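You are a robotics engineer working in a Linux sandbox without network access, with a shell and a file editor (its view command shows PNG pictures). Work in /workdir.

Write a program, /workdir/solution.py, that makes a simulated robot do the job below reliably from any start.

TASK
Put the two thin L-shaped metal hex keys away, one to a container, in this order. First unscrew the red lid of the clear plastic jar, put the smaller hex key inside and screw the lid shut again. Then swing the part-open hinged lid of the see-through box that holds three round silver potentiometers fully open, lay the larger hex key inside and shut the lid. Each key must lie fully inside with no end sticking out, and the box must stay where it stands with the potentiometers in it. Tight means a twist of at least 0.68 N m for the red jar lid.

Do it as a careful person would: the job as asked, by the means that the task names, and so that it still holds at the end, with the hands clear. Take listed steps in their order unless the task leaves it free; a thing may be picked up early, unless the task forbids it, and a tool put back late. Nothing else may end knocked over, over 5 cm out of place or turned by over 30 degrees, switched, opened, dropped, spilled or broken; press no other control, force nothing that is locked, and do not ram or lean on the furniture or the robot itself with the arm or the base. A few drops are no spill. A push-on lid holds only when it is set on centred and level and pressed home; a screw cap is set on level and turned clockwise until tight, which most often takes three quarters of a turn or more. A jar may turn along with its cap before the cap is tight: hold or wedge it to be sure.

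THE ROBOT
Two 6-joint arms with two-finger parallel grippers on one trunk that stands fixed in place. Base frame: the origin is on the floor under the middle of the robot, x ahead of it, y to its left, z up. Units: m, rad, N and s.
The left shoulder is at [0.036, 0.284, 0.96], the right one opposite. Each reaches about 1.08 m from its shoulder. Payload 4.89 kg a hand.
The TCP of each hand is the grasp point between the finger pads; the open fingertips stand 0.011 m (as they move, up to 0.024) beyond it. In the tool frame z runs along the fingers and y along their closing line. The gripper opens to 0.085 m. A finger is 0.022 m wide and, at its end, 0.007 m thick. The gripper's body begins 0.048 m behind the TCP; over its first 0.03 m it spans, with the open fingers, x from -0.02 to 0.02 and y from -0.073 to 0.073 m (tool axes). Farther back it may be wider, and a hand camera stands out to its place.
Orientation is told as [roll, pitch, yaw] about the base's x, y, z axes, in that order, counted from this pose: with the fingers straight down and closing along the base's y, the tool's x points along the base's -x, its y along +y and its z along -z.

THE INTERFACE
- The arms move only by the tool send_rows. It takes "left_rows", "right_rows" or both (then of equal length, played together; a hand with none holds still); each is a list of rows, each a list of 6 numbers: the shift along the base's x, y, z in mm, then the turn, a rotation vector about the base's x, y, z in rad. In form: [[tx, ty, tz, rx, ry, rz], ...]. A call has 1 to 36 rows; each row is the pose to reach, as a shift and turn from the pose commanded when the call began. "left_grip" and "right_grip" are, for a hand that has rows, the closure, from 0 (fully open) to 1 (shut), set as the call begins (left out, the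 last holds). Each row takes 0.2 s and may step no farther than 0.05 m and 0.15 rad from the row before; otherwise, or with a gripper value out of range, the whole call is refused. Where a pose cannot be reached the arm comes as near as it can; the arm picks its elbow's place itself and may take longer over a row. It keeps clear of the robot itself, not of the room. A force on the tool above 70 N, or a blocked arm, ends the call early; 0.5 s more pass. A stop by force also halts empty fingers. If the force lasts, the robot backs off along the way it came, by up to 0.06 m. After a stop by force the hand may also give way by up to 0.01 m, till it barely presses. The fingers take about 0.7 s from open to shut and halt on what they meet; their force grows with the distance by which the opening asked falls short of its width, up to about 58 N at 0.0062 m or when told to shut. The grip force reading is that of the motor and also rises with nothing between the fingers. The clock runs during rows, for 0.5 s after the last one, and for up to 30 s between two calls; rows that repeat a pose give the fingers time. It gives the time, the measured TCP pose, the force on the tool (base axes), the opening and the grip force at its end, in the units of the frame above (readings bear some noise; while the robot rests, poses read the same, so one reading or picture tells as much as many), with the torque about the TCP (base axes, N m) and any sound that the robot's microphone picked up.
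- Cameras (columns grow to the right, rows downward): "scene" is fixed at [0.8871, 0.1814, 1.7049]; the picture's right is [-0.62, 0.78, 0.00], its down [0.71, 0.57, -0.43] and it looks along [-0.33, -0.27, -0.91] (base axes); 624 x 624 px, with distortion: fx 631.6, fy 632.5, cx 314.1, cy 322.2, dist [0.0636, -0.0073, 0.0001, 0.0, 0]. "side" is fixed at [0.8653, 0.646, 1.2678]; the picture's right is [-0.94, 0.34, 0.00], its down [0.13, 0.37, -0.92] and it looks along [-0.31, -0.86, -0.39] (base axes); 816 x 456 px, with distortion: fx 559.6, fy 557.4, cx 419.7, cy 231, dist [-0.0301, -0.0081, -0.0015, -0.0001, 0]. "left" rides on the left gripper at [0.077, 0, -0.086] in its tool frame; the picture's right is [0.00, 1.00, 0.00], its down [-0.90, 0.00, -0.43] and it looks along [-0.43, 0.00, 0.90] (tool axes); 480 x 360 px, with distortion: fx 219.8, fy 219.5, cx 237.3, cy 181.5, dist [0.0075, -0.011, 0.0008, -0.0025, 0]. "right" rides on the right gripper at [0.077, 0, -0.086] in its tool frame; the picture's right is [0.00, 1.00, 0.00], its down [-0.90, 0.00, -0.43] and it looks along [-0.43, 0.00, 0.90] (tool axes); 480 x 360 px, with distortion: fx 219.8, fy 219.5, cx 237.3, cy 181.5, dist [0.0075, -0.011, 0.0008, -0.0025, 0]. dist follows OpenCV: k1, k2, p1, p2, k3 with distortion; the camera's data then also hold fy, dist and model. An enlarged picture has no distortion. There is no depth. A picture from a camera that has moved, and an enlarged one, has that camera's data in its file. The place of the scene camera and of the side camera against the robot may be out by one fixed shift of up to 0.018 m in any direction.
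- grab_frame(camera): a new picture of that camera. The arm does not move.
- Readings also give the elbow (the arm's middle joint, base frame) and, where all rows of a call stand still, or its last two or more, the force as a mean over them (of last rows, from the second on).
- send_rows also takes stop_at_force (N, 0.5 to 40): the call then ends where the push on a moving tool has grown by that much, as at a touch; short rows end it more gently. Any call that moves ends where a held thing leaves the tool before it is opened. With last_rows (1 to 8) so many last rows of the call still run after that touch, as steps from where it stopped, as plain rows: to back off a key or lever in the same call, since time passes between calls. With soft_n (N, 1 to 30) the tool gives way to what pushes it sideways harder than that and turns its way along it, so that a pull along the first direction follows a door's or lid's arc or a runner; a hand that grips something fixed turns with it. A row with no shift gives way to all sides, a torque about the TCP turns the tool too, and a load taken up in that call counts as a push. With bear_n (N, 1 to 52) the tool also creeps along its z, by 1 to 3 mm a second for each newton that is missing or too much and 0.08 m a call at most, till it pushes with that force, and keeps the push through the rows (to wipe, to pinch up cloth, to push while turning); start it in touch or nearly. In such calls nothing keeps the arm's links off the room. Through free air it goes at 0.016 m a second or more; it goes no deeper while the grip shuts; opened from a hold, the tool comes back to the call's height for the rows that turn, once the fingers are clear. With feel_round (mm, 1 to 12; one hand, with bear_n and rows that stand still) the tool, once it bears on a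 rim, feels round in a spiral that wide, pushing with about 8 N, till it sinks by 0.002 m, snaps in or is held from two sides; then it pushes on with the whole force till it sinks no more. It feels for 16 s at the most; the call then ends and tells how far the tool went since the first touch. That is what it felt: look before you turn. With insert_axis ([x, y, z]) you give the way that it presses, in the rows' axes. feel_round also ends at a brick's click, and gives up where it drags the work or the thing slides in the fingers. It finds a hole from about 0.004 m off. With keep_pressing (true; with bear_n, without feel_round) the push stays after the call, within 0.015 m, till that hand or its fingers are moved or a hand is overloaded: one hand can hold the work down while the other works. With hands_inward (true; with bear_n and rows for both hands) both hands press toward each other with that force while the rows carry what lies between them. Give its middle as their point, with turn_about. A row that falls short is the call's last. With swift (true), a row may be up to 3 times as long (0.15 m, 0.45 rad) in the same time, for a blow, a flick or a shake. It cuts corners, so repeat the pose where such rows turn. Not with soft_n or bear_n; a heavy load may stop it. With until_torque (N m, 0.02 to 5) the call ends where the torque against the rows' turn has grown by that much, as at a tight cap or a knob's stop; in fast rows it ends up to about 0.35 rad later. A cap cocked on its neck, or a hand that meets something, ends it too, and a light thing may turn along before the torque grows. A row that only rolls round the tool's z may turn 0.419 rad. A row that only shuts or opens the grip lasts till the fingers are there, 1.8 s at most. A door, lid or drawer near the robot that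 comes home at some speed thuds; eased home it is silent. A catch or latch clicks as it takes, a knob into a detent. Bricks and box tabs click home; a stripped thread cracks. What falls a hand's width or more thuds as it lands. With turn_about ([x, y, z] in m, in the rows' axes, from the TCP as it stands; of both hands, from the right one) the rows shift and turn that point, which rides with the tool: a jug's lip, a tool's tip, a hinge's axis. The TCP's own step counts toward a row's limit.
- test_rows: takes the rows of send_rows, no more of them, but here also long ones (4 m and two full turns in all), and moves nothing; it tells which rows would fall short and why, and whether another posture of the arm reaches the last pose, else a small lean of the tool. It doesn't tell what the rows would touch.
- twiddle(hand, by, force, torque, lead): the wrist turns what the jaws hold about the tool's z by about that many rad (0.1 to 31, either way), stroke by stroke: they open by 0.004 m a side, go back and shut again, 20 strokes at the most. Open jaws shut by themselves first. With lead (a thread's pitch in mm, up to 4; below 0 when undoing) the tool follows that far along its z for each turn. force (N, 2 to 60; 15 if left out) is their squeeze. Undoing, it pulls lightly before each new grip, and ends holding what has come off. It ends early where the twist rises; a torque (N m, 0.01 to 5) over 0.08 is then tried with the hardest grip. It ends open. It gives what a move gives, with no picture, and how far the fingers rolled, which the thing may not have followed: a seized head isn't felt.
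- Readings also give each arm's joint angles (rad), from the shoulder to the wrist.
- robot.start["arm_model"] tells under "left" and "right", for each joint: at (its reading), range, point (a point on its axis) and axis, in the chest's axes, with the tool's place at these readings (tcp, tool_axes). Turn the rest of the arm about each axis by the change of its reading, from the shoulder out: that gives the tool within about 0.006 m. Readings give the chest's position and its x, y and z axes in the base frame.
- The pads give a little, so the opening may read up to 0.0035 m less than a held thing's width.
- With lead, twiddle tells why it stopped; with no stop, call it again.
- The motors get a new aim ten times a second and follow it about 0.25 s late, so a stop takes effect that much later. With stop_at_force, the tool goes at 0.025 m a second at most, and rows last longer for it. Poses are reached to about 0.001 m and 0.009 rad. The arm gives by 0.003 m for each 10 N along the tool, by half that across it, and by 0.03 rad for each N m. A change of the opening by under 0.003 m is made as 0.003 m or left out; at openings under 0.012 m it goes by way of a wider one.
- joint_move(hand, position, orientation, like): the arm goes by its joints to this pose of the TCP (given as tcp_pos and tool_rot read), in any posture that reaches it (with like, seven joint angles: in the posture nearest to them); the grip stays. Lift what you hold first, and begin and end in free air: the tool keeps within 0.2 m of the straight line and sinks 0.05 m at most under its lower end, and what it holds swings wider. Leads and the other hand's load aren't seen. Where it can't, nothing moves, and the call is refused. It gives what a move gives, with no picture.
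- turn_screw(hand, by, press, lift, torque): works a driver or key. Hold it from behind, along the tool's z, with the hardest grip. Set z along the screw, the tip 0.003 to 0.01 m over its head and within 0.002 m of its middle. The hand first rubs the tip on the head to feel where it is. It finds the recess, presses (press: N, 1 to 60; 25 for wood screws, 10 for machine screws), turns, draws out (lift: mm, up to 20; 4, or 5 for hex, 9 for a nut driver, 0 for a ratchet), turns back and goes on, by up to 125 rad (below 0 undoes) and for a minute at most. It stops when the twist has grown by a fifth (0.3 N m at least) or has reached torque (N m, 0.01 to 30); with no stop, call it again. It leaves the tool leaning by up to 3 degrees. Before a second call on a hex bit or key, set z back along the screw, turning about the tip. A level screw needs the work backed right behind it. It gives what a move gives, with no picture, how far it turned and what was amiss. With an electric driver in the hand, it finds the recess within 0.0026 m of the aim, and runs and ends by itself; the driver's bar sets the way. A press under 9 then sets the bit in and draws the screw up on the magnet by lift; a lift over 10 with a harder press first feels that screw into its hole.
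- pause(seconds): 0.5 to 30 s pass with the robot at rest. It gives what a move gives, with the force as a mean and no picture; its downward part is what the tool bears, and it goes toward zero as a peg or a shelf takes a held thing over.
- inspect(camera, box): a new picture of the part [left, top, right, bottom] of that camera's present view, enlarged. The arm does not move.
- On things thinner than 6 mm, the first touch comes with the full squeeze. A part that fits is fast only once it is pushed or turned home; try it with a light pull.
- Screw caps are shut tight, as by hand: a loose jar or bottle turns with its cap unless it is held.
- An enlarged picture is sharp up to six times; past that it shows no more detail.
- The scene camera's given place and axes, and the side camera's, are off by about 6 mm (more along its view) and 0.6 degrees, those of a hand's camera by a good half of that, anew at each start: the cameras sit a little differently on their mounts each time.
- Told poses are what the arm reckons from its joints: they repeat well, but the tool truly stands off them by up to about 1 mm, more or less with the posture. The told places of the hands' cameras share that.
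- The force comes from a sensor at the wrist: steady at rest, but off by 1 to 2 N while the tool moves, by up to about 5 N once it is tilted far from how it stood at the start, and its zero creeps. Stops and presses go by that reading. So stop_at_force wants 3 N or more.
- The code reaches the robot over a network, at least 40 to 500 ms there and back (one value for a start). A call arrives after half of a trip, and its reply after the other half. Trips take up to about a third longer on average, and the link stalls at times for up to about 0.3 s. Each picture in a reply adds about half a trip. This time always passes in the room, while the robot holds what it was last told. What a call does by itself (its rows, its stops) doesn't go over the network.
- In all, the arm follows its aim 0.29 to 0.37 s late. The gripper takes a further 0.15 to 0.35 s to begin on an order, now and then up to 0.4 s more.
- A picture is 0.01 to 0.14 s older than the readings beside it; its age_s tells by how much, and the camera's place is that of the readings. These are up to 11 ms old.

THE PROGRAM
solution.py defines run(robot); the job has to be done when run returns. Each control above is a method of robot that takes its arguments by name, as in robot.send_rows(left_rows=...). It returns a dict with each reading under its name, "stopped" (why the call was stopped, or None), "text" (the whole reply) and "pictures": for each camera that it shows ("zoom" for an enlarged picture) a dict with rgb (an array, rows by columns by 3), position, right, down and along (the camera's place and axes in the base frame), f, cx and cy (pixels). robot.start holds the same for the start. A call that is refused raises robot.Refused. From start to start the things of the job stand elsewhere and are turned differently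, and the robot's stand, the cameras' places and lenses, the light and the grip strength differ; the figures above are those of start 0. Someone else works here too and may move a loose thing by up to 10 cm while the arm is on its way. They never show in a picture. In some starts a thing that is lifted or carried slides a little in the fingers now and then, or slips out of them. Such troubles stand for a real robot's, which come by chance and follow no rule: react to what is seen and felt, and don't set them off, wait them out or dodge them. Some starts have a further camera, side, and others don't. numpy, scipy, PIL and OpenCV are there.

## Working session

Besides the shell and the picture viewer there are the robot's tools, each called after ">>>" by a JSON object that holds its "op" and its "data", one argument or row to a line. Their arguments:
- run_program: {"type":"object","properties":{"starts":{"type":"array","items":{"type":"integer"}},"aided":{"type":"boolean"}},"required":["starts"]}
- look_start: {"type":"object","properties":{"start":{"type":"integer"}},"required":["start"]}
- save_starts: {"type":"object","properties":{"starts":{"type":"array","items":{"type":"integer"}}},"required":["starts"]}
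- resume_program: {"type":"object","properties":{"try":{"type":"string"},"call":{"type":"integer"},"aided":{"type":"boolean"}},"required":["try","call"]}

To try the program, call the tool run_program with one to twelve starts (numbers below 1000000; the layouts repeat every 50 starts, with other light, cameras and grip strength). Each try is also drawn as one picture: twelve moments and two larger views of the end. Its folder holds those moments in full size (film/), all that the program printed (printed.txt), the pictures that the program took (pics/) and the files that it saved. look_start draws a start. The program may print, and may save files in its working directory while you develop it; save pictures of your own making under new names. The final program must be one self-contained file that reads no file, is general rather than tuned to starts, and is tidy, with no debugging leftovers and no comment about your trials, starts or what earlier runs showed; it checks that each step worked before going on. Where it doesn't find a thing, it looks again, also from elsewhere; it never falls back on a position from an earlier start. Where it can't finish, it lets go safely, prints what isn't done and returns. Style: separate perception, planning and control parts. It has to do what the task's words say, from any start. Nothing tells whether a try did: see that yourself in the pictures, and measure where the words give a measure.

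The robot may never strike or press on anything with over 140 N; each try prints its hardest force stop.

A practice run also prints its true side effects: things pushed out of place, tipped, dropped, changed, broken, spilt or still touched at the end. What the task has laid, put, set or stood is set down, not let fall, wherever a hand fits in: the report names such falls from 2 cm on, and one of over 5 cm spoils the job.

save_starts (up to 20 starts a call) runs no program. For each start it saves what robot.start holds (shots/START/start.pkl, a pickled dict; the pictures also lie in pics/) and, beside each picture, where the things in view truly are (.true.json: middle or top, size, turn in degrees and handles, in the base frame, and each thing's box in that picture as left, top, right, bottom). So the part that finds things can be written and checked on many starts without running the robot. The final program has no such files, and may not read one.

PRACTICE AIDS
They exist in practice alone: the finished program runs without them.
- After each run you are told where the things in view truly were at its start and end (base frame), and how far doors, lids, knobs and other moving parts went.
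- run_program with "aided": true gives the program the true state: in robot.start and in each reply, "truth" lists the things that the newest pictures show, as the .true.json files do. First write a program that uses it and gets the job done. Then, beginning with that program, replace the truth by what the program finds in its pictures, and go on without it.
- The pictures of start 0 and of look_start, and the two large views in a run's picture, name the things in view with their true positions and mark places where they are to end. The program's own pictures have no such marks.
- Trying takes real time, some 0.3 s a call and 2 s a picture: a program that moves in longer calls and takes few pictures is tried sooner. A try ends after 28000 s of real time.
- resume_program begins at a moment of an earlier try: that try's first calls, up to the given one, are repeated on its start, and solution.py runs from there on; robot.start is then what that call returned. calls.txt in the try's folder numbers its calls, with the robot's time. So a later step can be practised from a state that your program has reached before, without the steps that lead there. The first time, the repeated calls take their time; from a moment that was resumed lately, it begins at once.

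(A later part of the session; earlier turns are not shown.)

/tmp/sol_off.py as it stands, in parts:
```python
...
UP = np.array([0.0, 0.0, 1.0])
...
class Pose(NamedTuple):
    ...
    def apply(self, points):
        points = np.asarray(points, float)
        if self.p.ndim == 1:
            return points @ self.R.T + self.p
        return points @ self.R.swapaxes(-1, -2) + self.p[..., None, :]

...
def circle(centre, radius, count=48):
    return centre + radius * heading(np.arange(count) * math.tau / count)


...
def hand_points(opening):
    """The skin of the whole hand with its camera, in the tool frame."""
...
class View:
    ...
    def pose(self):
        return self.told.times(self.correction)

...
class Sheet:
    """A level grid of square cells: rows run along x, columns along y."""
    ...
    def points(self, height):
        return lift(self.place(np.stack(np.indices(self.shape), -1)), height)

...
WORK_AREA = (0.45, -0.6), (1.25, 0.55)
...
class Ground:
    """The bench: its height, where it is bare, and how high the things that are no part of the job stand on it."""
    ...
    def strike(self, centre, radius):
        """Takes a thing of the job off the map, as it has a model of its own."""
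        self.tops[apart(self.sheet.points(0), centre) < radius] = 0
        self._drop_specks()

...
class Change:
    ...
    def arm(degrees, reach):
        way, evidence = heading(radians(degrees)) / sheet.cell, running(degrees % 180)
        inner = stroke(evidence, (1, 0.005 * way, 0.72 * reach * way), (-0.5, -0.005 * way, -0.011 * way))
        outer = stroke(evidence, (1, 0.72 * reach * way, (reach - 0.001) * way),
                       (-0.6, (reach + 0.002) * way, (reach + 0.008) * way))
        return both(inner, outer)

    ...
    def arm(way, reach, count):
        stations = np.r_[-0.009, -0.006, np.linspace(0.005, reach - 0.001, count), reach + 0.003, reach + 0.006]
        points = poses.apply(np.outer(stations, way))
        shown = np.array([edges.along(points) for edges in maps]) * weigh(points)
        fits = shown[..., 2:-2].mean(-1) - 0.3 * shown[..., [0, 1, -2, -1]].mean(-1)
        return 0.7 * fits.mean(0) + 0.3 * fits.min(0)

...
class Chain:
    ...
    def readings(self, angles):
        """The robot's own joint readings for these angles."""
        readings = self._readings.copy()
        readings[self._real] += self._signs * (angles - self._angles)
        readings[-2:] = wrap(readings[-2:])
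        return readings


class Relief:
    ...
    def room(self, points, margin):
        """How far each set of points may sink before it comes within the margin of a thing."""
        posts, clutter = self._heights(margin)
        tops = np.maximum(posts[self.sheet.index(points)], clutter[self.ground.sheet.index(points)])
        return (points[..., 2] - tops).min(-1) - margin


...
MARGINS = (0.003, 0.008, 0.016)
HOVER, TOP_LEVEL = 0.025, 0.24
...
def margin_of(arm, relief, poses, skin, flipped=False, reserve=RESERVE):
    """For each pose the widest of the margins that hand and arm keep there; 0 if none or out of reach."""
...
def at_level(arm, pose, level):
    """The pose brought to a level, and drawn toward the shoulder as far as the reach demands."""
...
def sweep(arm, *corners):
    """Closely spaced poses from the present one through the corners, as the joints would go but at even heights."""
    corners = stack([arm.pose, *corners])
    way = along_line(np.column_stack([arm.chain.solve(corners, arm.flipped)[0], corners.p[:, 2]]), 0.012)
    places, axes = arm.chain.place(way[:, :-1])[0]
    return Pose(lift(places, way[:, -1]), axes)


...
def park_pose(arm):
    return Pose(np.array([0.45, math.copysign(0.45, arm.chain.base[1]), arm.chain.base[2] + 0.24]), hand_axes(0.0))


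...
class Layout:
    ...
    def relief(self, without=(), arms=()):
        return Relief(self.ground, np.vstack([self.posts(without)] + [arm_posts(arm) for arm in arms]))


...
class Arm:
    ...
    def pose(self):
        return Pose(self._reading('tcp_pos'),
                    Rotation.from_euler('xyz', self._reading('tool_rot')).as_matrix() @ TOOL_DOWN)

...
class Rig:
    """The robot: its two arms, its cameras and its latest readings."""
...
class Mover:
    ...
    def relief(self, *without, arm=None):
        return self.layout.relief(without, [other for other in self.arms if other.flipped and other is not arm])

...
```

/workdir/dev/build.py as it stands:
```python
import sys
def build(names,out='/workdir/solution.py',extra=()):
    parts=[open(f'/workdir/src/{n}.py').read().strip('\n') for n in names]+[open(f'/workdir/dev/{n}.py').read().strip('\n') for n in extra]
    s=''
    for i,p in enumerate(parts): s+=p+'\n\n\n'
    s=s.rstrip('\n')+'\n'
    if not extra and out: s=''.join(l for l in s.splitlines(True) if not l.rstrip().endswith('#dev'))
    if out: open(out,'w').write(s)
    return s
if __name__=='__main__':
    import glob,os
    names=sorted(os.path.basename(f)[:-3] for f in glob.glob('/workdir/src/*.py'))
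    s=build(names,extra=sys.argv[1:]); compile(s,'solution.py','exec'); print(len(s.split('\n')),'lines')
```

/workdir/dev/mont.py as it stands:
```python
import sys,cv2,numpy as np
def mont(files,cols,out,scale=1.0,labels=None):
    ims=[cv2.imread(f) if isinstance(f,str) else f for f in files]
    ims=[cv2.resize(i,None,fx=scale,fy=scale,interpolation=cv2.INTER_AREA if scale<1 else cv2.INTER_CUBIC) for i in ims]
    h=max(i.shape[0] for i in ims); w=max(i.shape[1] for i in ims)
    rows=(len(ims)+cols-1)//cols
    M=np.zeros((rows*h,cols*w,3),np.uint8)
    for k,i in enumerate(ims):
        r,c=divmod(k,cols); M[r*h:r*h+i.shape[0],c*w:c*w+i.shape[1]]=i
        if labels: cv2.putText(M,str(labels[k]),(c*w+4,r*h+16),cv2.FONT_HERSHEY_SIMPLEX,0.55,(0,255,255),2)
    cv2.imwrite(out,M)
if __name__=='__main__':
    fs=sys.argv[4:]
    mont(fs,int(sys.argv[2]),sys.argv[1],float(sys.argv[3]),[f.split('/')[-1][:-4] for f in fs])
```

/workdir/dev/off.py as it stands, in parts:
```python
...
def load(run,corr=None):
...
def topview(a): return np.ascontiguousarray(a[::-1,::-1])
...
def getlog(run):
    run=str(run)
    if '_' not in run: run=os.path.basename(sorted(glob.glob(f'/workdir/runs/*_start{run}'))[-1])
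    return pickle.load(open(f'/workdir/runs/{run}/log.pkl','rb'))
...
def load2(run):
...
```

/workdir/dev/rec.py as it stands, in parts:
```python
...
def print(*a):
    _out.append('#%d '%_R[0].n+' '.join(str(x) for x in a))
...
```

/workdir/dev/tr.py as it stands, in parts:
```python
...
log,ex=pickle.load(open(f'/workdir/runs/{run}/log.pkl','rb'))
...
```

>>> {"op": "run_program", "data": {
  "starts": [55,65,76,66,67,70,71,73,74,75,78,79],
  "aided": true
}}

```text
start 55: the program ran to its end; ended at 666 s after 249 calls; force stops 0; side effects: none; picture: runs/027_start55/film.png
truly, at the start (base frame, m): plastic jar middle [0.82, -0.12, 0.903], turned -90.0 degrees; small hex key middle [0.709, 0.093, 0.862], turned -179.0 degrees; clear box lid middle [0.831, 0.08, 0.922], turned to 49.7 degrees (shut 0.0, open 120.0); large hex key middle [0.851, -0.028, 0.862], turned 30.0 degrees; clear parts box middle [0.82, 0.08, 0.878], turned -90.0 degrees; potentiometer shaft middle [0.823, 0.112, 0.887], turned to -0.0 degrees (shut 0.0, open 300.0); potentiometer shaft middle [0.823, 0.081, 0.887], turned to 0.0 degrees (shut 0.0, open 300.0); tape hook middle [0.743, 0.402, 0.872], slid to -0.0 (shut 0.0, open 0.045); volume potentiometer middle [0.82, 0.112, 0.873], turned -90.0 degrees; volume potentiometer middle [0.82, 0.08, 0.873], turned -82.0 degrees
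truly, at the end (base frame, m): plastic jar middle [0.819, -0.122, 0.903], turned -93.0 degrees; small hex key middle [0.829, -0.129, 0.866], turned 141.0 degrees; clear box lid middle [0.819, 0.08, 0.898], turned to -0.0 degrees (shut 0.0, open 120.0); large hex key middle [0.819, 0.077, 0.877], turned 122.0 degrees; clear parts box middle [0.82, 0.08, 0.878], turned -90.0 degrees; long clamp handle middle [0.603, 0.677, 1.015], turned to -100.0 degrees (shut -540.0, open 1440.0); vice jaw middle [0.621, 0.47, 0.812], slid to -0.0 (shut 0.0, open 0.1); tape hook middle [0.743, 0.402, 0.872], slid to -0.0 (shut 0.0, open 0.045)
truly, parts that move: clear box lid turns from 0 (shut) to 120 (open) degrees: 49.7 at the start, -0 to 120 on the way, -0 at the end; potentiometer shaft turns from 0 (shut) to 300 (open) degrees: -0 at the start, -0 to -0 on the way, 0 at the end; potentiometer shaft turns from 0 (shut) to 300 (open) degrees: 0 at the start, 0 to 0 on the way, 0 at the end; tape hook slides from 0 (shut) to 45 (open) mm: -0 at the start, -0 to -0 on the way, -0 at the end; long clamp handle turns from -540 (shut) to 1440 (open) degrees: -100 at the start, -100 to -100 on the way, -100 at the end; long clamp jaw slides from -3 (shut) to 8 (open) mm: -0.5 at the start, -0.5 to -0.5 on the way, -0.5 at the end; vice jaw slides from 0 (shut) to 100 (open) mm: -0 at the start, -0 to -0 on the way, -0 at the end; router switch turns from -12 (shut) to 12 (open) degrees: -12 at the start, -12 to -12 on the way, -12 at the end

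start 65: the program ran to its end; ended at 699 s after 253 calls; force stops 0; side effects: none; picture: runs/027_start65/film.png
truly, at the start (base frame, m): plastic jar middle [0.82, -0.12, 0.903], turned -90.0 degrees; small hex key middle [0.894, 0.079, 0.862], turned 38.0 degrees; clear box lid middle [0.831, 0.08, 0.922], turned to 49.7 degrees (shut 0.0, open 120.0); large hex key middle [0.734, 0.243, 0.862], turned 5.0 degrees; clear parts box middle [0.82, 0.08, 0.878], turned -90.0 degrees; tape hook middle [0.743, 0.402, 0.872], slid to -0.0 (shut 0.0, open 0.045)
truly, at the end (base frame, m): plastic jar middle [0.82, -0.117, 0.903], turned -92.0 degrees; small hex key middle [0.816, -0.106, 0.866], turned -67.0 degrees; clear box lid middle [0.819, 0.08, 0.898], turned to -0.0 degrees (shut 0.0, open 120.0); large hex key middle [0.814, 0.076, 0.874], turned 113.0 degrees; clear parts box middle [0.82, 0.08, 0.878], turned -90.0 degrees; vice jaw middle [0.621, 0.47, 0.812], slid to -0.0 (shut 0.0, open 0.1); tape hook middle [0.743, 0.402, 0.872], slid to -0.0 (shut 0.0, open 0.045)
truly, parts that move: clear box lid turns from 0 (shut) to 120 (open) degrees: 49.7 at the start, -0 to 119.1 on the way, -0 at the end; tape hook slides from 0 (shut) to 45 (open) mm: -0 at the start, -0 to -0 on the way, -0 at the end; long clamp head slides from -40 (shut) to 39 (open) mm: 0 at the start, 0 to 0 on the way, 0 at the end; long clamp jaw slides from -3 (shut) to 8 (open) mm: -0.5 at the start, -0.5 to -0.5 on the way, -0.5 at the end; vice jaw slides from 0 (shut) to 100 (open) mm: -0 at the start, -0 to -0 on the way, -0 at the end; potentiometer shaft turns from 0 (shut) to 300 (open) degrees: -0 at the start, -0 to -0 on the way, 0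 at the end; potentiometer shaft turns from 0 (shut) to 300 (open) degrees: 0 at the start, 0 to 0 on the way, 0 at the end; potentiometer shaft turns from 0 (shut) to 300 (open) degrees: -0 at the start, -0 to -0 on the way, 0 at the end

start 76: the program ran to its end; ended at 604 s after 237 calls; force stops 0; side effects: none; picture: runs/027_start76/film.png
truly, at the start (base frame, m): plastic jar middle [0.77, -0.12, 0.903], turned -90.0 degrees; small hex key middle [0.871, -0.07, 0.862], turned -25.0 degrees; clear box lid middle [0.781, 0.08, 0.922], turned to 49.7 degrees (shut 0.0, open 120.0); large hex key middle [0.849, 0.169, 0.862], turned 168.0 degrees; clear parts box middle [0.77, 0.08, 0.878], turned -90.0 degrees; tape hook middle [0.693, 0.402, 0.872], slid to -0.0 (shut 0.0, open 0.045); potentiometer shaft middle [0.773, 0.112, 0.887], turned to -0.0 degrees (shut 0.0, open 300.0); potentiometer shaft middle [0.773, 0.081, 0.887], turned to 0.0 degrees (shut 0.0, open 300.0); volume potentiometer middle [0.77, 0.112, 0.873], turned -90.0 degrees; small tape measure middle [0.715, 0.434, 0.873], turned -90.0 degrees; potentiometer shaft middle [0.773, 0.05, 0.887], turned to -0.0 degrees (shut 0.0, open 300.0); volume potentiometer middle [0.77, 0.08, 0.873], turned -82.0 degrees; volume potentiometer middle [0.77, 0.049, 0.873], turned -74.0 degrees; red jar lid middle [0.77, -0.12, 0.94], turned -90.0 degrees; vice jaw middle [0.571, 0.47, 0.812], slid to -0.0 (shut 0.0, open 0.1)
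truly, at the end (base frame, m): plastic jar middle [0.77, -0.118, 0.903], turned -92.0 degrees; small hex key middle [0.75, -0.115, 0.866], turned -40.0 degrees; clear box lid middle [0.769, 0.08, 0.898], turned to -0.0 degrees (shut 0.0, open 120.0); large hex key middle [0.755, 0.077, 0.866], turned 124.0 degrees; clear parts box middle [0.77, 0.08, 0.878], turned -90.0 degrees; vice jaw middle [0.571, 0.47, 0.812], slid to -0.0 (shut 0.0, open 0.1); tape hook middle [0.693, 0.402, 0.872], slid to -0.0 (shut 0.0, open 0.045); small tape measure middle [0.715, 0.434, 0.873], turned -90.0 degrees; vice handle middle [0.57, 0.462, 0.767], turned to -0.0 degrees (shut 0.0, open 4500.0)
truly, parts that move: clear box lid turns from 0 (shut) to 120 (open) degrees: 49.7 at the start, -0 to 120 on the way, -0 at the end; tape hook slides from 0 (shut) to 45 (open) mm: -0 at the start, -0 to -0 on the way, -0 at the end; potentiometer shaft turns from 0 (shut) to 300 (open) degrees: -0 at the start, -0 to -0 on the way, 0 at the end; potentiometer shaft turns from 0 (shut) to 300 (open) degrees: 0 at the start, 0 to 0 on the way, 0 at the end; potentiometer shaft turns from 0 (shut) to 300 (open) degrees: -0 at the start, -0 to -0 on the way, 0 at the end; vice jaw slides from 0 (shut) to 100 (open) mm: -0 at the start, -0 to -0 on the way, -0 at the end; long clamp jaw slides from -3 (shut) to 8 (open) mm: -0.5 at the start, -0.5 to -0.5 on the way, -0.5 at the end; vice handle turns from 0 (shut) to 4500 (open) degrees: -0 at the start, -0 to -0 on the way, -0 at the end

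start 66: the program ran to its end; ended at 519 s after 225 calls; force stops 0; side effects: none; picture: runs/027_start66/film.png
truly, at the start (base frame, m): plastic jar middle [0.82, -0.17, 0.903], turned -90.0 degrees; small hex key middle [0.866, -0.095, 0.862], turned 175.0 degrees; clear box lid middle [0.831, 0.03, 0.922], turned to 49.7 degrees (shut 0.0, open 120.0); large hex key middle [0.692, 0.212, 0.862], turned 135.0 degrees; clear parts box middle [0.82, 0.03, 0.878], turned -90.0 degrees; tape hook middle [0.743, 0.352, 0.872], slid to -0.0 (shut 0.0, open 0.045); small tape measure middle [0.765, 0.384, 0.873], turned -90.0 degrees; red jar lid middle [0.82, -0.17, 0.94], turned -90.0 degrees; vice jaw middle [0.621, 0.42, 0.812], slid to -0.0 (shut 0.0, open 0.1); potentiometer shaft middle [0.823, 0.062, 0.887], turned to -0.0 degrees (shut 0.0, open 300.0); volume potentiometer middle [0.82, 0.062, 0.873], turned -90.0 degrees; potentiometer shaft middle [0.823, 0.031, 0.887], turned to 0.0 degrees (shut 0.0, open 300.0); volume potentiometer middle [0.82, 0.03, 0.873], turned -82.0 degrees; potentiometer shaft middle [0.823, 0.0, 0.887], turned to -0.0 degrees (shut 0.0, open 300.0); vice handle middle [0.62, 0.412, 0.767], turned to -0.0 degrees (shut 0.0, open 4500.0); volume potentiometer middle [0.82, -0.001, 0.873], turned -74.0 degrees
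truly, at the end (base frame, m): plastic jar middle [0.82, -0.17, 0.903], turned -92.0 degrees; small hex key middle [0.841, -0.178, 0.866], turned 124.0 degrees; clear box lid middle [0.819, 0.03, 0.898], turned to -0.0 degrees (shut 0.0, open 120.0); large hex key middle [0.821, 0.025, 0.874], turned 119.0 degrees; clear parts box middle [0.82, 0.03, 0.878], turned -90.0 degrees; vice jaw middle [0.621, 0.42, 0.812], slid to -0.0 (shut 0.0, open 0.1)
truly, parts that move: clear box lid turns from 0 (shut) to 120 (open) degrees: 49.7 at the start, -0 to 119.7 on the way, -0 at the end; tape hook slides from 0 (shut) to 45 (open) mm: -0 at the start, -0 to -0 on the way, -0 at the end; vice jaw slides from 0 (shut) to 100 (open) mm: -0 at the start, -0 to -0 on the way, -0 at the end; potentiometer shaft turns from 0 (shut) to 300 (open) degrees: -0 at the start, -0 to -0 on the way, 0 at the end; potentiometer shaft turns from 0 (shut) to 300 (open) degrees: 0 at the start, 0 to 0 on the way, 0 at the end; potentiometer shaft turns from 0 (shut) to 300 (open) degrees: -0 at the start, -0 to -0 on the way, 0 at the end; vice handle turns from 0 (shut) to 4500 (open) degrees: -0 at the start, -0 to -0 on the way, -0 at the end; long clamp head slides from -40 (shut) to 39 (open) mm: 0 at the start, 0 to 0 on the way, 0 at the end

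start 67: the program ran to its end; ended at 599 s after 263 calls; force stops 0; side effects: none; picture: runs/027_start67/film.png
truly, at the start (base frame, m): plastic jar middle [0.82, -0.17, 0.903], turned -90.0 degrees; small hex key middle [0.923, -0.14, 0.862], turned 105.0 degrees; clear box lid middle [0.831, 0.03, 0.922], turned to 49.7 degrees (shut 0.0, open 120.0); large hex key middle [0.823, 0.233, 0.862], turned 83.0 degrees; clear parts box middle [0.82, 0.03, 0.878], turned -90.0 degrees
truly, at the end (base frame, m): plastic jar middle [0.819, -0.171, 0.903], turned -93.0 degrees; small hex key middle [0.833, -0.183, 0.866], turned 105.0 degrees; clear box lid middle [0.819, 0.03, 0.898], turned to -0.0 degrees (shut 0.0, open 120.0); large hex key middle [0.819, 0.025, 0.874], turned 118.0 degrees; clear parts box middle [0.82, 0.03, 0.878], turned -90.0 degrees; vice jaw middle [0.621, 0.42, 0.812], slid to -0.0 (shut 0.0, open 0.1); tape hook middle [0.743, 0.352, 0.872], slid to -0.0 (shut 0.0, open 0.045)
truly, parts that move: clear box lid turns from 0 (shut) to 120 (open) degrees: 49.7 at the start, -0 to 120 on the way, -0 at the end; long clamp handle turns from -540 (shut) to 1440 (open) degrees: -100 at the start, -100 to -100 on the way, -100 at the end; long clamp head slides from -40 (shut) to 39 (open) mm: 0 at the start, 0 to 0 on the way, 0 at the end; long clamp jaw slides from -3 (shut) to 8 (open) mm: -0.5 at the start, -0.5 to -0.5 on the way, -0.5 at the end; vice jaw slides from 0 (shut) to 100 (open) mm: -0 at the start, -0 to -0 on the way, -0 at the end; potentiometer shaft turns from 0 (shut) to 300 (open) degrees: -0 at the start, -0 to -0 on the way, 0 at the end; potentiometer shaft turns from 0 (shut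) to 300 (open) degrees: 0 at the start, 0 to 0 on the way, 0 at the end; potentiometer shaft turns from 0 (shut) to 300 (open) degrees: -0 at the start, -0 to -0 on the way, 0 at the end

start 70: the program ran to its end; ended at 577 s after 220 calls; force stops 0; side effects: none; picture: runs/027_start70/film.png
truly, at the start (base frame, m): plastic jar middle [0.77, -0.17, 0.903], turned -90.0 degrees; small hex key middle [0.776, -0.078, 0.862], turned 103.0 degrees; clear box lid middle [0.781, 0.03, 0.922], turned to 49.7 degrees (shut 0.0, open 120.0); large hex key middle [0.654, 0.012, 0.862], turned -6.0 degrees; clear parts box middle [0.77, 0.03, 0.878], turned -90.0 degrees
truly, at the end (base frame, m): plastic jar middle [0.77, -0.171, 0.903], turned -92.0 degrees; small hex key middle [0.775, -0.192, 0.866], turned 69.0 degrees; clear box lid middle [0.769, 0.03, 0.898], turned to -0.0 degrees (shut 0.0, open 120.0); large hex key middle [0.773, 0.022, 0.877], turned 125.0 degrees; clear parts box middle [0.77, 0.03, 0.878], turned -90.0 degrees; vice jaw middle [0.571, 0.42, 0.812], slid to -0.0 (shut 0.0, open 0.1); tape hook middle [0.693, 0.352, 0.872], slid to -0.0 (shut 0.0, open 0.045); small tape measure middle [0.715, 0.384, 0.873], turned -90.0 degrees
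truly, parts that move: clear box lid turns from 0 (shut) to 120 (open) degrees: 49.7 at the start, -0 to 119.5 on the way, -0 at the end; long clamp head slides from -40 (shut) to 39 (open) mm: 0 at the start, 0 to 0 on the way, 0 at the end; long clamp jaw slides from -3 (shut) to 8 (open) mm: -0.5 at the start, -0.5 to -0.5 on the way, -0.5 at the end; vice jaw slides from 0 (shut) to 100 (open) mm: -0 at the start, -0 to -0 on the way, -0 at the end; tape hook slides from 0 (shut) to 45 (open) mm: -0 at the start, -0 to -0 on the way, -0 at the end; vice handle turns from 0 (shut) to 4500 (open) degrees: -0 at the start, -0 to -0 on the way, -0 at the end; potentiometer shaft turns from 0 (shut) to 300 (open) degrees: -0 at the start, -0 to -0 on the way, 0 at the end; potentiometer shaft turns from 0 (shut) to 300 (open) degrees: 0 at the start, 0 to 0 on the way, 0 at the end

start 71: the program ran to its end; ended at 452 s after 218 calls; force stops 0; side effects: none; picture: runs/027_start71/film.png
truly, at the start (base frame, m): plastic jar middle [0.82, -0.22, 0.903], turned -90.0 degrees; small hex key middle [0.732, -0.285, 0.862], turned -105.0 degrees; clear box lid middle [0.831, -0.02, 0.922], turned to 49.7 degrees (shut 0.0, open 120.0); large hex key middle [0.729, -0.022, 0.862], turned -106.0 degrees; clear parts box middle [0.82, -0.02, 0.878], turned -90.0 degrees; red jar lid middle [0.82, -0.22, 0.94], turned -90.0 degrees
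truly, at the end (base frame, m): plastic jar middle [0.82, -0.221, 0.903], turned -92.0 degrees; small hex key middle [0.822, -0.226, 0.866], turned 69.0 degrees; clear box lid middle [0.819, -0.02, 0.898], turned to -0.0 degrees (shut 0.0, open 120.0); large hex key middle [0.819, -0.026, 0.874], turned 121.0 degrees; clear parts box middle [0.82, -0.02, 0.878], turned -90.0 degrees; vice jaw middle [0.621, 0.37, 0.812], slid to -0.0 (shut 0.0, open 0.1); long bar clamp middle [0.586, 0.594, 0.8], turned -90.0 degrees
truly, parts that move: clear box lid turns from 0 (shut) to 120 (open) degrees: 49.7 at the start, -0 to 120 on the way, -0 at the end; long clamp handle turns from -540 (shut) to 1440 (open) degrees: -100 at the start, -100 to -100 on the way, -100 at the end; long clamp head slides from -40 (shut) to 39 (open) mm: 0 at the start, 0 to 0 on the way, 0 at the end; long clamp jaw slides from -3 (shut) to 8 (open) mm: -0.5 at the start, -0.5 to -0.5 on the way, -0.5 at the end; vice jaw slides from 0 (shut) to 100 (open) mm: -0 at the start, -0 to -0 on the way, -0 at the end; potentiometer shaft turns from 0 (shut) to 300 (open) degrees: -0 at the start, -0 to -0 on the way, 0 at the end; tape hook slides from 0 (shut) to 45 (open) mm: -0 at the start, -0 to -0 on the way, -0 at the end; potentiometer shaft turns from 0 (shut) to 300 (open) degrees: 0 at the start, 0 to 0 on the way, 0 at the end

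start 73: the program ran to its end; ended at 732 s after 330 calls; force stops 0; side effects: none; picture: runs/027_start73/film.png
truly, at the start (base frame, m): plastic jar middle [0.87, -0.12, 0.903], turned -90.0 degrees; small hex key middle [0.759, -0.117, 0.862], turned 138.0 degrees; clear box lid middle [0.881, 0.08, 0.922], turned to 49.7 degrees (shut 0.0, open 120.0); large hex key middle [0.85, 0.248, 0.862], turned -166.0 degrees; clear parts box middle [0.87, 0.08, 0.878], turned -90.0 degrees; tape hook middle [0.793, 0.403, 0.872], slid to -0.0 (shut 0.0, open 0.045)
truly, at the end (base frame, m): plastic jar middle [0.87, -0.121, 0.903], turned -92.0 degrees; small hex key middle [0.873, -0.122, 0.866], turned 11.0 degrees; clear box lid middle [0.869, 0.08, 0.898], turned to -0.0 degrees (shut 0.0, open 120.0); large hex key middle [0.864, 0.074, 0.877], turned 109.0 degrees; clear parts box middle [0.87, 0.08, 0.878], turned -90.0 degrees; long clamp handle middle [0.653, 0.677, 1.015], turned to -100.0 degrees (shut -540.0, open 1440.0); long clamp head middle [0.661, 0.67, 0.947], slid to 0.0 (shut -0.04, open 0.039); long clamp jaw middle [0.646, 0.681, 0.911], slid to -0.0005 (shut -0.003, open 0.008); vice jaw middle [0.671, 0.47, 0.812], slid to -0.0 (shut 0.0, open 0.1)
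truly, parts that move: clear box lid turns from 0 (shut) to 120 (open) degrees: 49.7 at the start, -0 to 120 on the way, -0 at the end; tape hook slides from 0 (shut) to 45 (open) mm: -0 at the start, -0 to -0 on the way, -0 at the end; long clamp handle turns from -540 (shut) to 1440 (open) degrees: -100 at the start, -100 to -100 on the way, -100 at the end; long clamp head slides from -40 (shut) to 39 (open) mm: 0 at the start, 0 to 0 on the way, 0 at the end; long clamp jaw slides from -3 (shut) to 8 (open) mm: -0.5 at the start, -0.5 to -0.5 on the way, -0.5 at the end; vice jaw slides from 0 (shut) to 100 (open) mm: -0 at the start, -0 to -0 on the way, -0 at the end; potentiometer shaft turns from 0 (shut) to 300 (open) degrees: -0 at the start, -0 to -0 on the way, 0 at the end; potentiometer shaft turns from 0 (shut) to 300 (open) degrees: 0 at the start, 0 to 0 on the way, 0 at the end

start 74: the program ran to its end; ended at 526 s after 222 calls; force stops 0; side effects: none; picture: runs/027_start74/film.png
truly, at the start (base frame, m): plastic jar middle [0.87, -0.17, 0.903], turned -90.0 degrees; small hex key middle [0.742, -0.216, 0.862], turned 89.0 degrees; clear box lid middle [0.881, 0.03, 0.922], turned to 49.7 degrees (shut 0.0, open 120.0); large hex key middle [0.734, 0.061, 0.862], turned 113.0 degrees; clear parts box middle [0.87, 0.03, 0.878], turned -90.0 degrees; red jar lid middle [0.87, -0.17, 0.94], turned -90.0 degrees; tape hook middle [0.793, 0.352, 0.872], slid to -0.0 (shut 0.0, open 0.045); vice jaw middle [0.671, 0.42, 0.812], slid to -0.0 (shut 0.0, open 0.1); small tape measure middle [0.815, 0.384, 0.873], turned -90.0 degrees
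truly, at the end (base frame, m): plastic jar middle [0.869, -0.171, 0.903], turned -93.0 degrees; small hex key middle [0.875, -0.186, 0.866], turned 89.0 degrees; clear box lid middle [0.869, 0.03, 0.898], turned to -0.0 degrees (shut 0.0, open 120.0); large hex key middle [0.864, 0.026, 0.874], turned 115.0 degrees; clear parts box middle [0.87, 0.03, 0.878], turned -90.0 degrees; vice jaw middle [0.671, 0.42, 0.812], slid to -0.0 (shut 0.0, open 0.1)
truly, parts that move: clear box lid turns from 0 (shut) to 120 (open) degrees: 49.7 at the start, -0 to 119.8 on the way, -0 at the end; tape hook slides from 0 (shut) to 45 (open) mm: -0 at the start, -0 to -0 on the way, -0 at the end; vice jaw slides from 0 (shut) to 100 (open) mm: -0 at the start, -0 to -0 on the way, -0 at the end; long clamp head slides from -40 (shut) to 39 (open) mm: 0 at the start, 0 to 0 on the way, 0 at the end; long clamp jaw slides from -3 (shut) to 8 (open) mm: -0.5 at the start, -0.5 to -0.5 on the way, -0.5 at the end; potentiometer shaft turns from 0 (shut) to 300 (open) degrees: -0 at the start, -0 to -0 on the way, 0 at the end; potentiometer shaft turns from 0 (shut) to 300 (open) degrees: 0 at the start, 0 to 0 on the way, 0 at the end; potentiometer shaft turns from 0 (shut) to 300 (open) degrees: -0 at the start, -0 to -0 on the way, 0 at the end

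start 75: the program ran to its end; ended at 502 s after 225 calls; force stops 0; side effects: none; picture: runs/027_start75/film.png
truly, at the start (base frame, m): plastic jar middle [0.77, -0.22, 0.903], turned -90.0 degrees; small hex key middle [0.799, -0.304, 0.862], turned -51.0 degrees; clear box lid middle [0.781, -0.02, 0.922], turned to 49.7 degrees (shut 0.0, open 120.0); large hex key middle [0.721, 0.153, 0.862], turned -25.0 degrees; clear parts box middle [0.77, -0.02, 0.878], turned -90.0 degrees; red jar lid middle [0.77, -0.22, 0.94], turned -90.0 degrees; tape hook middle [0.693, 0.302, 0.872], slid to -0.0 (shut 0.0, open 0.045); potentiometer shaft middle [0.773, -0.05, 0.887], turned to -0.0 degrees (shut 0.0, open 300.0); router switch middle [0.936, -0.13, 0.989], turned to -12.0 degrees (shut -12.0, open 12.0); volume potentiometer middle [0.77, -0.051, 0.873], turned -74.0 degrees; potentiometer shaft middle [0.773, 0.012, 0.887], turned to -0.0 degrees (shut 0.0, open 300.0); potentiometer shaft middle [0.773, -0.019, 0.887], turned to 0.0 degrees (shut 0.0, open 300.0)
truly, at the end (base frame, m): plastic jar middle [0.77, -0.221, 0.903], turned -92.0 degrees; small hex key middle [0.761, -0.222, 0.866], turned 91.0 degrees; clear box lid middle [0.769, -0.02, 0.898], turned to -0.0 degrees (shut 0.0, open 120.0); large hex key middle [0.765, -0.024, 0.874], turned 118.0 degrees; clear parts box middle [0.77, -0.02, 0.878], turned -90.0 degrees; long clamp handle middle [0.553, 0.577, 1.015], turned to -100.0 degrees (shut -540.0, open 1440.0); long clamp head middle [0.561, 0.57, 0.947], slid to 0.0 (shut -0.04, open 0.039); long clamp jaw middle [0.546, 0.58, 0.911], slid to -0.0005 (shut -0.003, open 0.008); vice jaw middle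 [0.571, 0.37, 0.812], slid to -0.0 (shut 0.0, open 0.1); long bar clamp middle [0.536, 0.594, 0.8], turned -90.0 degrees; oak routing template middle [0.497, 0.768, 0.912], turned -90.0 degrees; bass guitar body middle [0.505, 0.729, 0.893], turned -90.0 degrees; tape hook middle [0.693, 0.302, 0.872], slid to -0.0 (shut 0.0, open 0.045); small tape measure middle [0.715, 0.334, 0.873], turned -90.0 degrees
truly, parts that move: clear box lid turns from 0 (shut) to 120 (open) degrees: 49.7 at the start, -0 to 119.4 on the way, -0 at the end; tape hook slides from 0 (shut) to 45 (open) mm: -0 at the start, -0 to -0 on the way, -0 at the end; potentiometer shaft turns from 0 (shut) to 300 (open) degrees: -0 at the start, -0 to -0 on the way, 0 at the end; router switch turns from -12 (shut) to 12 (open) degrees: -12 at the start, -12 to -12 on the way, -12 at the end; potentiometer shaft turns from 0 (shut) to 300 (open) degrees: -0 at the start, -0 to -0 on the way, 0 at the end; potentiometer shaft turns from 0 (shut) to 300 (open) degrees: 0 at the start, 0 to 0 on the way, 0 at the end; long clamp handle turns from -540 (shut) to 1440 (open) degrees: -100 at the start, -100 to -100 on the way, -100 at the end; long clamp head slides from -40 (shut) to 39 (open) mm: 0 at the start, 0 to 0 on the way, 0 at the end

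start 78: the program ran to its end; ended at 550 s after 225 calls; force stops 0; side effects: none; picture: runs/027_start78/film.png
truly, at the start (base frame, m): plastic jar middle [0.87, -0.17, 0.903], turned -90.0 degrees; small hex key middle [0.734, -0.221, 0.862], turned -124.0 degrees; clear box lid middle [0.881, 0.03, 0.922], turned to 49.7 degrees (shut 0.0, open 120.0); large hex key middle [0.851, 0.221, 0.862], turned 61.0 degrees; clear parts box middle [0.87, 0.03, 0.878], turned -90.0 degrees; red jar lid middle [0.87, -0.17, 0.94], turned -90.0 degrees; tape hook middle [0.793, 0.352, 0.872], slid to -0.0 (shut 0.0, open 0.045)
truly, at the end (base frame, m): plastic jar middle [0.87, -0.172, 0.903], turned -93.0 degrees; small hex key middle [0.872, -0.177, 0.866], turned 133.0 degrees; clear box lid middle [0.869, 0.03, 0.898], turned to -0.0 degrees (shut 0.0, open 120.0); large hex key middle [0.845, 0.029, 0.875], turned 91.0 degrees; clear parts box middle [0.87, 0.03, 0.878], turned -90.0 degrees; long clamp handle middle [0.653, 0.627, 1.015], turned to -100.0 degrees (shut -540.0, open 1440.0); long clamp head middle [0.661, 0.62, 0.947], slid to 0.0 (shut -0.04, open 0.039); long clamp jaw middle [0.646, 0.63, 0.911], slid to -0.0005 (shut -0.003, open 0.008); vice jaw middle [0.671, 0.42, 0.812], slid to -0.0 (shut 0.0, open 0.1)
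truly, parts that move: clear box lid turns from 0 (shut) to 120 (open) degrees: 49.7 at the start, -0 to 120 on the way, -0 at the end; tape hook slides from 0 (shut) to 45 (open) mm: -0 at the start, -0 to -0 on the way, -0 at the end; long clamp handle turns from -540 (shut) to 1440 (open) degrees: -100 at the start, -100 to -100 on the way, -100 at the end; long clamp head slides from -40 (shut) to 39 (open) mm: 0 at the start, 0 to 0 on the way, 0 at the end; long clamp jaw slides from -3 (shut) to 8 (open) mm: -0.5 at the start, -0.5 to -0.5 on the way, -0.5 at the end; vice jaw slides from 0 (shut) to 100 (open) mm: -0 at the start, -0 to -0 on the way, -0 at the end; potentiometer shaft turns from 0 (shut) to 300 (open) degrees: 0 at the start, 0 to 0 on the way, -0 at the end; tester switch turns from -12 (shut) to 12 (open) degrees: -12 at the start, -12 to -12 on the way, -12 at the end

start 79: the program ran to its end; ended at 85 s after 37 calls; force stops 0; side effects: none; picture: runs/027_start79/film.png
truly, at the start (base frame, m): plastic jar middle [0.82, -0.22, 0.903], turned -90.0 degrees; small hex key middle [0.691, -0.064, 0.862], turned -142.0 degrees; clear box lid middle [0.831, -0.02, 0.922], turned to 49.7 degrees (shut 0.0, open 120.0); large hex key middle [0.8, 0.118, 0.862], turned 69.0 degrees; clear parts box middle [0.82, -0.02, 0.878], turned -90.0 degrees; red jar lid middle [0.82, -0.22, 0.94], turned -90.0 degrees; tape hook middle [0.743, 0.302, 0.872], slid to -0.0 (shut 0.0, open 0.045); long clamp handle middle [0.603, 0.577, 1.015], turned to -100.0 degrees (shut -540.0, open 1440.0); small tape measure middle [0.765, 0.334, 0.873], turned -90.0 degrees; vice jaw middle [0.621, 0.37, 0.812], slid to -0.0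 (shut 0.0, open 0.1); long clamp head middle [0.611, 0.57, 0.947], slid to 0.0 (shut -0.04, open 0.039)
truly, at the end (base frame, m): plastic jar middle [0.82, -0.22, 0.903], turned -90.0 degrees; small hex key middle [0.691, -0.064, 0.862], turned -142.0 degrees; clear box lid middle [0.831, -0.02, 0.922], turned to 49.7 degrees (shut 0.0, open 120.0); large hex key middle [0.8, 0.118, 0.862], turned 69.0 degrees; clear parts box middle [0.82, -0.02, 0.878], turned -90.0 degrees; potentiometer shaft middle [0.823, -0.019, 0.887], turned to 0.0 degrees (shut 0.0, open 300.0); potentiometer shaft middle [0.823, 0.012, 0.887], turned to -0.0 degrees (shut 0.0, open 300.0); potentiometer shaft middle [0.823, -0.05, 0.887], turned to -0.0 degrees (shut 0.0, open 300.0); volume potentiometer middle [0.82, -0.02, 0.873], turned -82.0 degrees; volume potentiometer middle [0.82, 0.012, 0.873], turned -90.0 degrees; volume potentiometer middle [0.82, -0.051, 0.873], turned -74.0 degrees; tester switch middle [0.939, 0.046, 0.88], turned to -12.0 degrees (shut -12.0, open 12.0); router switch middle [0.986, -0.13, 0.989], turned to -12.0 degrees (shut -12.0, open 12.0); cream spare pickup middle [0.995, 0.005, 0.87], turned 2.0 degrees; white spare pickup middle [0.995, -0.035, 0.87], turned -3.0 degrees; router battery middle [1.025, -0.13, 1.05], turned -90.0 degrees
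truly, parts that move: clear box lid turns from 0 (shut) to 120 (open) degrees: 49.7 at the start, 49.7 to 49.7 on the way, 49.7 at the end; tape hook slides from 0 (shut) to 45 (open) mm: -0 at the start, -0 to -0 on the way, -0 at the end; long clamp handle turns from -540 (shut) to 1440 (open) degrees: -100 at the start, -100 to -100 on the way, -100 at the end; vice jaw slides from 0 (shut) to 100 (open) mm: -0 at the start, -0 to -0 on the way, -0 at the end; long clamp head slides from -40 (shut) to 39 (open) mm: 0 at the start, 0 to 0 on the way, 0 at the end; long clamp jaw slides from -3 (shut) to 8 (open) mm: -0.5 at the start, -0.5 to -0.5 on the way, -0.5 at the end; potentiometer shaft turns from 0 (shut) to 300 (open) degrees: -0 at the start, -0 to -0 on the way, -0 at the end; potentiometer shaft turns from 0 (shut) to 300 (open) degrees: 0 at the start, 0 to 0 on the way, 0 at the end
```

```bash
cd /workdir; cat > dev/summ.py <<'E'
import sys,glob,re
for f in sorted(glob.glob(f'/workdir/runs/{sys.argv[1]}_*/out.txt') or glob.glob(f'/workdir/runs/{sys.argv[1]}_*/printed.txt')):
    L=[l.strip() for l in open(f)]; done=sum('Done:' in l for l in L)
    keep=[re.sub(r'Trouble with ','',l)[:130] for l in L if not any(w in l for w in('Done:','holder sees','flap ','bound in stroke 2','askew score')) and l]
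    keep=[re.sub(r'#\d+ (hover look|changed|pressed at)',lambda m:m.group(1)[0],l) for l in keep]; keep=[l[:8] if l.startswith('p 0.') else l for l in keep]
    print(f.split('/')[3][4:],done,' | '.join(keep)[:900])
E
python dev/summ.py 027; cat runs/027_start79/out.txt
```

```text
start55 8 h 2.0 2.23 | c 435 | h 1.1 3.58 | h 5.7 2.09 | c 425 | p 0.0396
start65 8 h 0.8 2.81 | h 1.8 2.13 | c 386 | #161 jar seems moved | h 2.6 1.9 | c 665 | p 0.0364
start66 8 h 2.9 5.21 | c 431 | h 0.6 1.83 | c 389 | p 0.0377
start67 8 h 2.8 4.56 | #106 "put the small key into the jar": the small hex key is not in the right hand. | h 2.0 4.43 | c 494 | h 2.2 2.06 | #224 "lay the large key into the box": the large hex key is not in the left hand. | h 1.7 2.06 | c 492 | p 0.0385
start70 8 h 1.3 2.15 | c 413 | h 2.1 1.95 | c 386 | p 0.0389
start71 8 h 1.4 1.96 | c 427 | h 3.0 2.07 | c 510 | p 0.0386
start73 8 #96 jar seems moved | #101 "put the small key into the jar": the jar has been moved. | h 2.3 2.09 | #133 "put the small key into the jar": the right hand does not get into the jar. | h 0.9 2.22 | #170 "put the small key into the jar": the right hand does not get into the jar. | h 1.2 2.21 | c 460 | h 0.3 2.12 | c 591 | p 0.0393
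start74 8 h 0.8 1.99 | c 424 | h 0.5 2.02 | c 593 | p 0.0390
start75 8 h 1.9 2.09 | c 371 | h 3.1 1.94 | c 616 | p 0.0384
start76 8 h 1.7 3.22 | c 476 | h 1.2 3.43 | c 591 | p 0.0385
start78 8 h 1.9 2.0 | c 381 | h 3.6 2.13 | c 452 | p 0.0408
start79 0 #37 "find the things": no free way for the right arm to [ 0.45 -0.45  1.2 ]. | #37 "find the things": no free way for the right arm to [ 0.45 -0.45  1.2 ]. | #37 "find the things": no free way for the right arm to [ 0.45 -0.45  1.2 ]. | #37 "find the things": no free way for the right arm to [ 0.45 -0.45  1.2 ]. | #37 "find the things": no free way for the right arm to [ 0.45 -0.45  1.2 ]. | #37 "find the things": no free way for the right arm to [ 0.45 -0.45  1.2 ]. | #37 "find the things": no free way for the right arm to [ 0.45 -0.45  1.2 ]. | #37 "find the things": no free way for the right arm to [ 0.45 -0.45  1.2 ]. | #37 "find the things": no free way for the right arm to [ 0.45 -0.45  1.2 ]. | #37 "find the things": no free way for the right arm to [ 0.45 -0.45  1.2 ]. | #37 "find the things": no free way for the right arm to [ 0.45 -0.45  1.2 ]. | #37 "find the things": no free 
#37 Trouble with "find the things": no free way for the right arm to [ 0.45 -0.45  1.2 ].
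#37 Trouble with "find the things": no free way for the right arm to [ 0.45 -0.45  1.2 ].
#37 Trouble with "find the things": no free way for the right arm to [ 0.45 -0.45  1.2 ].
#37 Trouble with "find the things": no free way for the right arm to [ 0.45 -0.45  1.2 ].
#37 Trouble with "find the things": no free way for the right arm to [ 0.45 -0.45  1.2 ].
#37 Trouble with "find the things": no free way for the right arm to [ 0.45 -0.45  1.2 ].
#37 Trouble with "find the things": no free way for the right arm to [ 0.45 -0.45  1.2 ].
#37 Trouble with "find the things": no free way for the right arm to [ 0.45 -0.45  1.2 ].
#37 Trouble with "find the things": no free way for the right arm to [ 0.45 -0.45  1.2 ].
#37 Trouble with "find the things": no free way for the right arm to [ 0.45 -0.45  1.2 ].
#37 Trouble with "find the things": no free way for the right arm to [ 0.45 -0.45  1.2 ].
#37 Trouble with "find the things": no free way for the right arm to [ 0.45 -0.45  1.2 ].
#37 Trouble with "find the things": no free way for the right arm to [ 0.45 -0.45  1.2 ].
#37 Trouble with "find the things": no free way for the right arm to [ 0.45 -0.45  1.2 ].
#37 Trouble with "find the things": no free way for the right arm to [ 0.45 -0.45  1.2 ].
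#37 Not done: find the things, open the jar, put the small key into the jar, screw the jar shut, open the box, lay the large key into the box, shut the box
#37 Trouble with "draw the hands back": no free way for the right arm to [ 0.45 -0.45  1.2 ].
#37 Trouble with "draw the hands back": no free way for the right arm to [ 0.45 -0.45  1.2 ].
#37 Trouble with "draw the hands back": no free way for the right arm to [ 0.45 -0.45  1.2 ].
#37 Trouble with "draw the hands back": no free way for the right arm to [ 0.45 -0.45  1.2 ].
#37 Trouble with "draw the hands back": no free way for the right arm to [ 0.45 -0.45  1.2 ].
#37 Trouble with "draw the hands back": no free way for the right arm to [ 0.45 -0.45  1.2 ].
#37 Trouble with "draw the hands back": no free way for the right arm to [ 0.45 -0.45  1.2 ].
#37 Trouble with "draw the hands back": no free way for the right arm to [ 0.45 -0.45  1.2 ].
#37 Trouble with "draw the hands back": no free way for the right arm to [ 0.45 -0.45  1.2 ].
#37 Trouble with "draw the hands back": no free way for the right arm to [ 0.45 -0.45  1.2 ].
#37 Trouble with "draw the hands back": no free way for the right arm to [ 0.45 -0.45  1.2 ].
#37 Trouble with "draw the hands back": no free way for the right arm to [ 0.45 -0.45  1.2 ].
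#37 Trouble with "draw the hands back": no free way for the right arm to [ 0.45 -0.45  1.2 ].
#37 Trouble with "draw the hands back": no free way for the right arm to [ 0.45 -0.45  1.2 ].
#37 Trouble with "draw the hands back": no free way for the right arm to [ 0.45 -0.45  1.2 ].
```

```bash
cd /workdir && python dev/tr.py 027_start79 28 40 | cut -c1-160; cat > /tmp/c1.py <<'E'
exec(open('dev/off.py').read())
V,L=load2('027_start79'); log,ex=getlog('027_start79')
st=pickle.load(open('shots/29/start.pkl','rb'))
class FR: start=st
rig=Rig(FR); rig.readings.update(log[-1]['state']); arm=rig.arms['right']
g=L.ground; top=np.clip((g.tops-0.86)/0.3,0,1)*(g.tops>0)
im=cv2.applyColorMap(np.uint8(255*top),cv2.COLORMAP_JET); im[g.tops==0]=0; im[g.bare&(g.tops==0)]=60
pts=arm.pose.apply(hand_points(arm.opening)); 
im=cv2.resize(im,None,fx=4,fy=4,interpolation=0)
for p in pts: cv2.circle(im,tuple(np.int32((p[:2]-g.sheet.low)/0.001)[::-1]),1,(255,255,255),-1)
cv2.imwrite('/tmp/m.png',topview(im))
print(arm.pose.p,g.height,g._front_edge)
L.jar=np.array([0.82,-0.22,0.86]); L.lid=L.jar+0.089*UP
rel=L.relief(); print([rel.room(pts,m) for m in MARGINS])
goal=park_pose(arm); start=arm.pose; skin=hand_points(arm.opening); bench=g.height
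for rise in (0.14,0.18,0.24):
    vias = [at_level(arm, end, np.clip(end.p[2], bench + rise, bench + TOP_LEVEL)) for end in (start, goal)]
    poses = sweep(arm, *vias, goal); m=margin_of(arm,rel,poses,skin,False,0.0); print(rise,len(m),[(i,poses.p[i]) for i in np.flatnonzero(m==0)[[0,-1]]] if (m==0).any() else m.min())
print(sorted(np.unique(g.tops.round(2)))[-8:])
E
python /tmp/c1.py
```

```text
28 survey r24 [517.2,-434.0,1210.6] y32 w19.9
29 survey r8 [450.1,-450.7,1199.6] y-0 w19.9
30 achieve/everything/_scene_views PIC scene
31 achieve/everything/_scene_views PIC scene
32 achieve/everything/_scene_views PIC scene
33 achieve/everything/_scene_views PIC scene
34 ve/everything/jar/_look_near/_look_at/_face/go r21 [874.8,-244.0,1063.0] y-25 w19.9
35 ieve/everything/jar/_look_near/_look_at/glance PIC right
36 ve/everything/box/_look_near/_look_at/_face/go r14 [852.2,-5.1,1024.9] y28 w19.9
37 ieve/everything/box/_look_near/_look_at/glance PIC right
[ 0.8522 -0.0051  1.0249] 0.8595090147727537 (np.float64(-0.0039062500000000035), np.float64(0.644609375))
[np.float64(0.10949692290865409), np.float64(0.09196470349335883), np.float64(0.07465573631346857)]
0.14 203 [(np.int64(73), array([ 0.7503, -0.2809,  1.0569])), (np.int64(108), array([ 0.6508, -0.3729,  1.0723]))]
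0.18 212 [(np.int64(97), array([ 0.7076, -0.3283,  1.0711])), (np.int64(116), array([ 0.6516, -0.3733,  1.0777]))]
0.24 226 [(np.int64(108), array([ 0.7028, -0.3234,  1.0995])), (np.int64(127), array([ 0.6507, -0.3681,  1.0995]))]
[np.float32(1.02), np.float32(1.03), np.float32(1.04), np.float32(1.05), np.float32(1.06), np.float32(1.07), np.float32(1.08), np.float32(1.1)]
```

View /tmp/m.png

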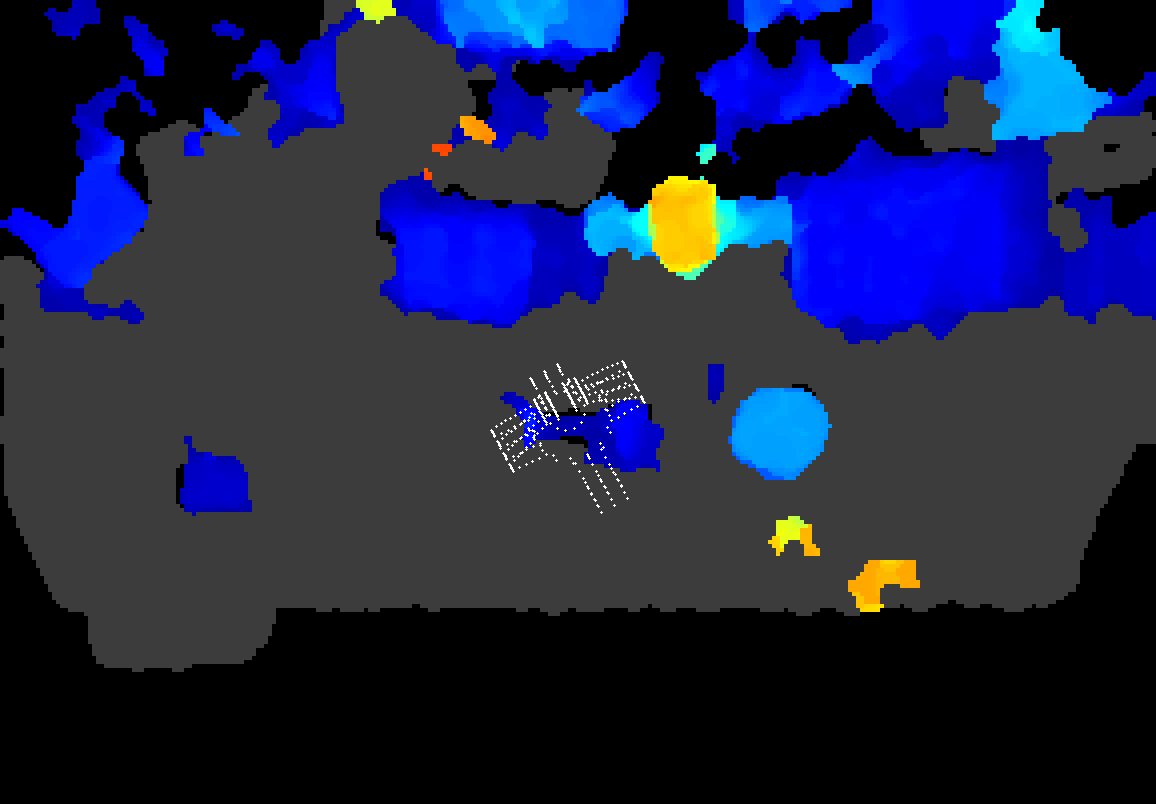

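```bash
cd /workdir && cat > /tmp/c2.py <<'E'
exec(open('dev/off.py').read())
for f in sorted(glob.glob('runs/02[2-7]*/log.pkl')):
    x=pickle.load(open(f,'rb'))
    if not isinstance(x,tuple) or 'ground' not in x[1]: continue
    g=Ground.__new__(Ground); g.__dict__.update(x[1]['ground']); g.sheet=Sheet(*WORK_AREA,0.004)
    T={}; [T.update(e['truth']) for e in x[0][:40]]
    if 'plastic jar' not in T: continue
    J=np.array(x[0][0]['truth'].get('plastic jar',T['plastic jar'])['centre']); g.strike(J,0.06); g.strike(J+[0,0.2,0],0.08)
    lab,n=ndimage.label(g.tops>0); o=[]
    for i in range(1,n+1):
        m=lab==i; c=g.sheet.points(0)[m].mean(0)[:2]-J[:2]; b=g.bare[m].mean()
        if c[0]<0.14 and b>0.6 and abs(c[1]-0.15)<0.45: o.append(f'({c[0]:.2f},{c[1]:.2f}) n{m.sum()} b{b:.2f} h{g.tops[m].max()-0.86:.2f}')
    if o: print(f[6:16],*o)
E
python /tmp/c2.py
```

```text
26_start72 (0.08,0.59) n72 b1.00 h0.01 (0.13,0.42) n25 b1.00 h0.01
26_start96 (0.08,0.59) n31 b1.00 h0.01
26_start98 (0.08,0.59) n56 b1.00 h0.02
27_start78 (0.02,0.12) n31 b1.00 h0.02
27_start79 (-0.15,-0.11) n138 b0.99 h0.21 (-0.10,-0.02) n72 b1.00 h0.21 (-0.01,0.12) n26 b1.00 h0.02 (0.05,0.06) n35 b1.00 h0.02
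```

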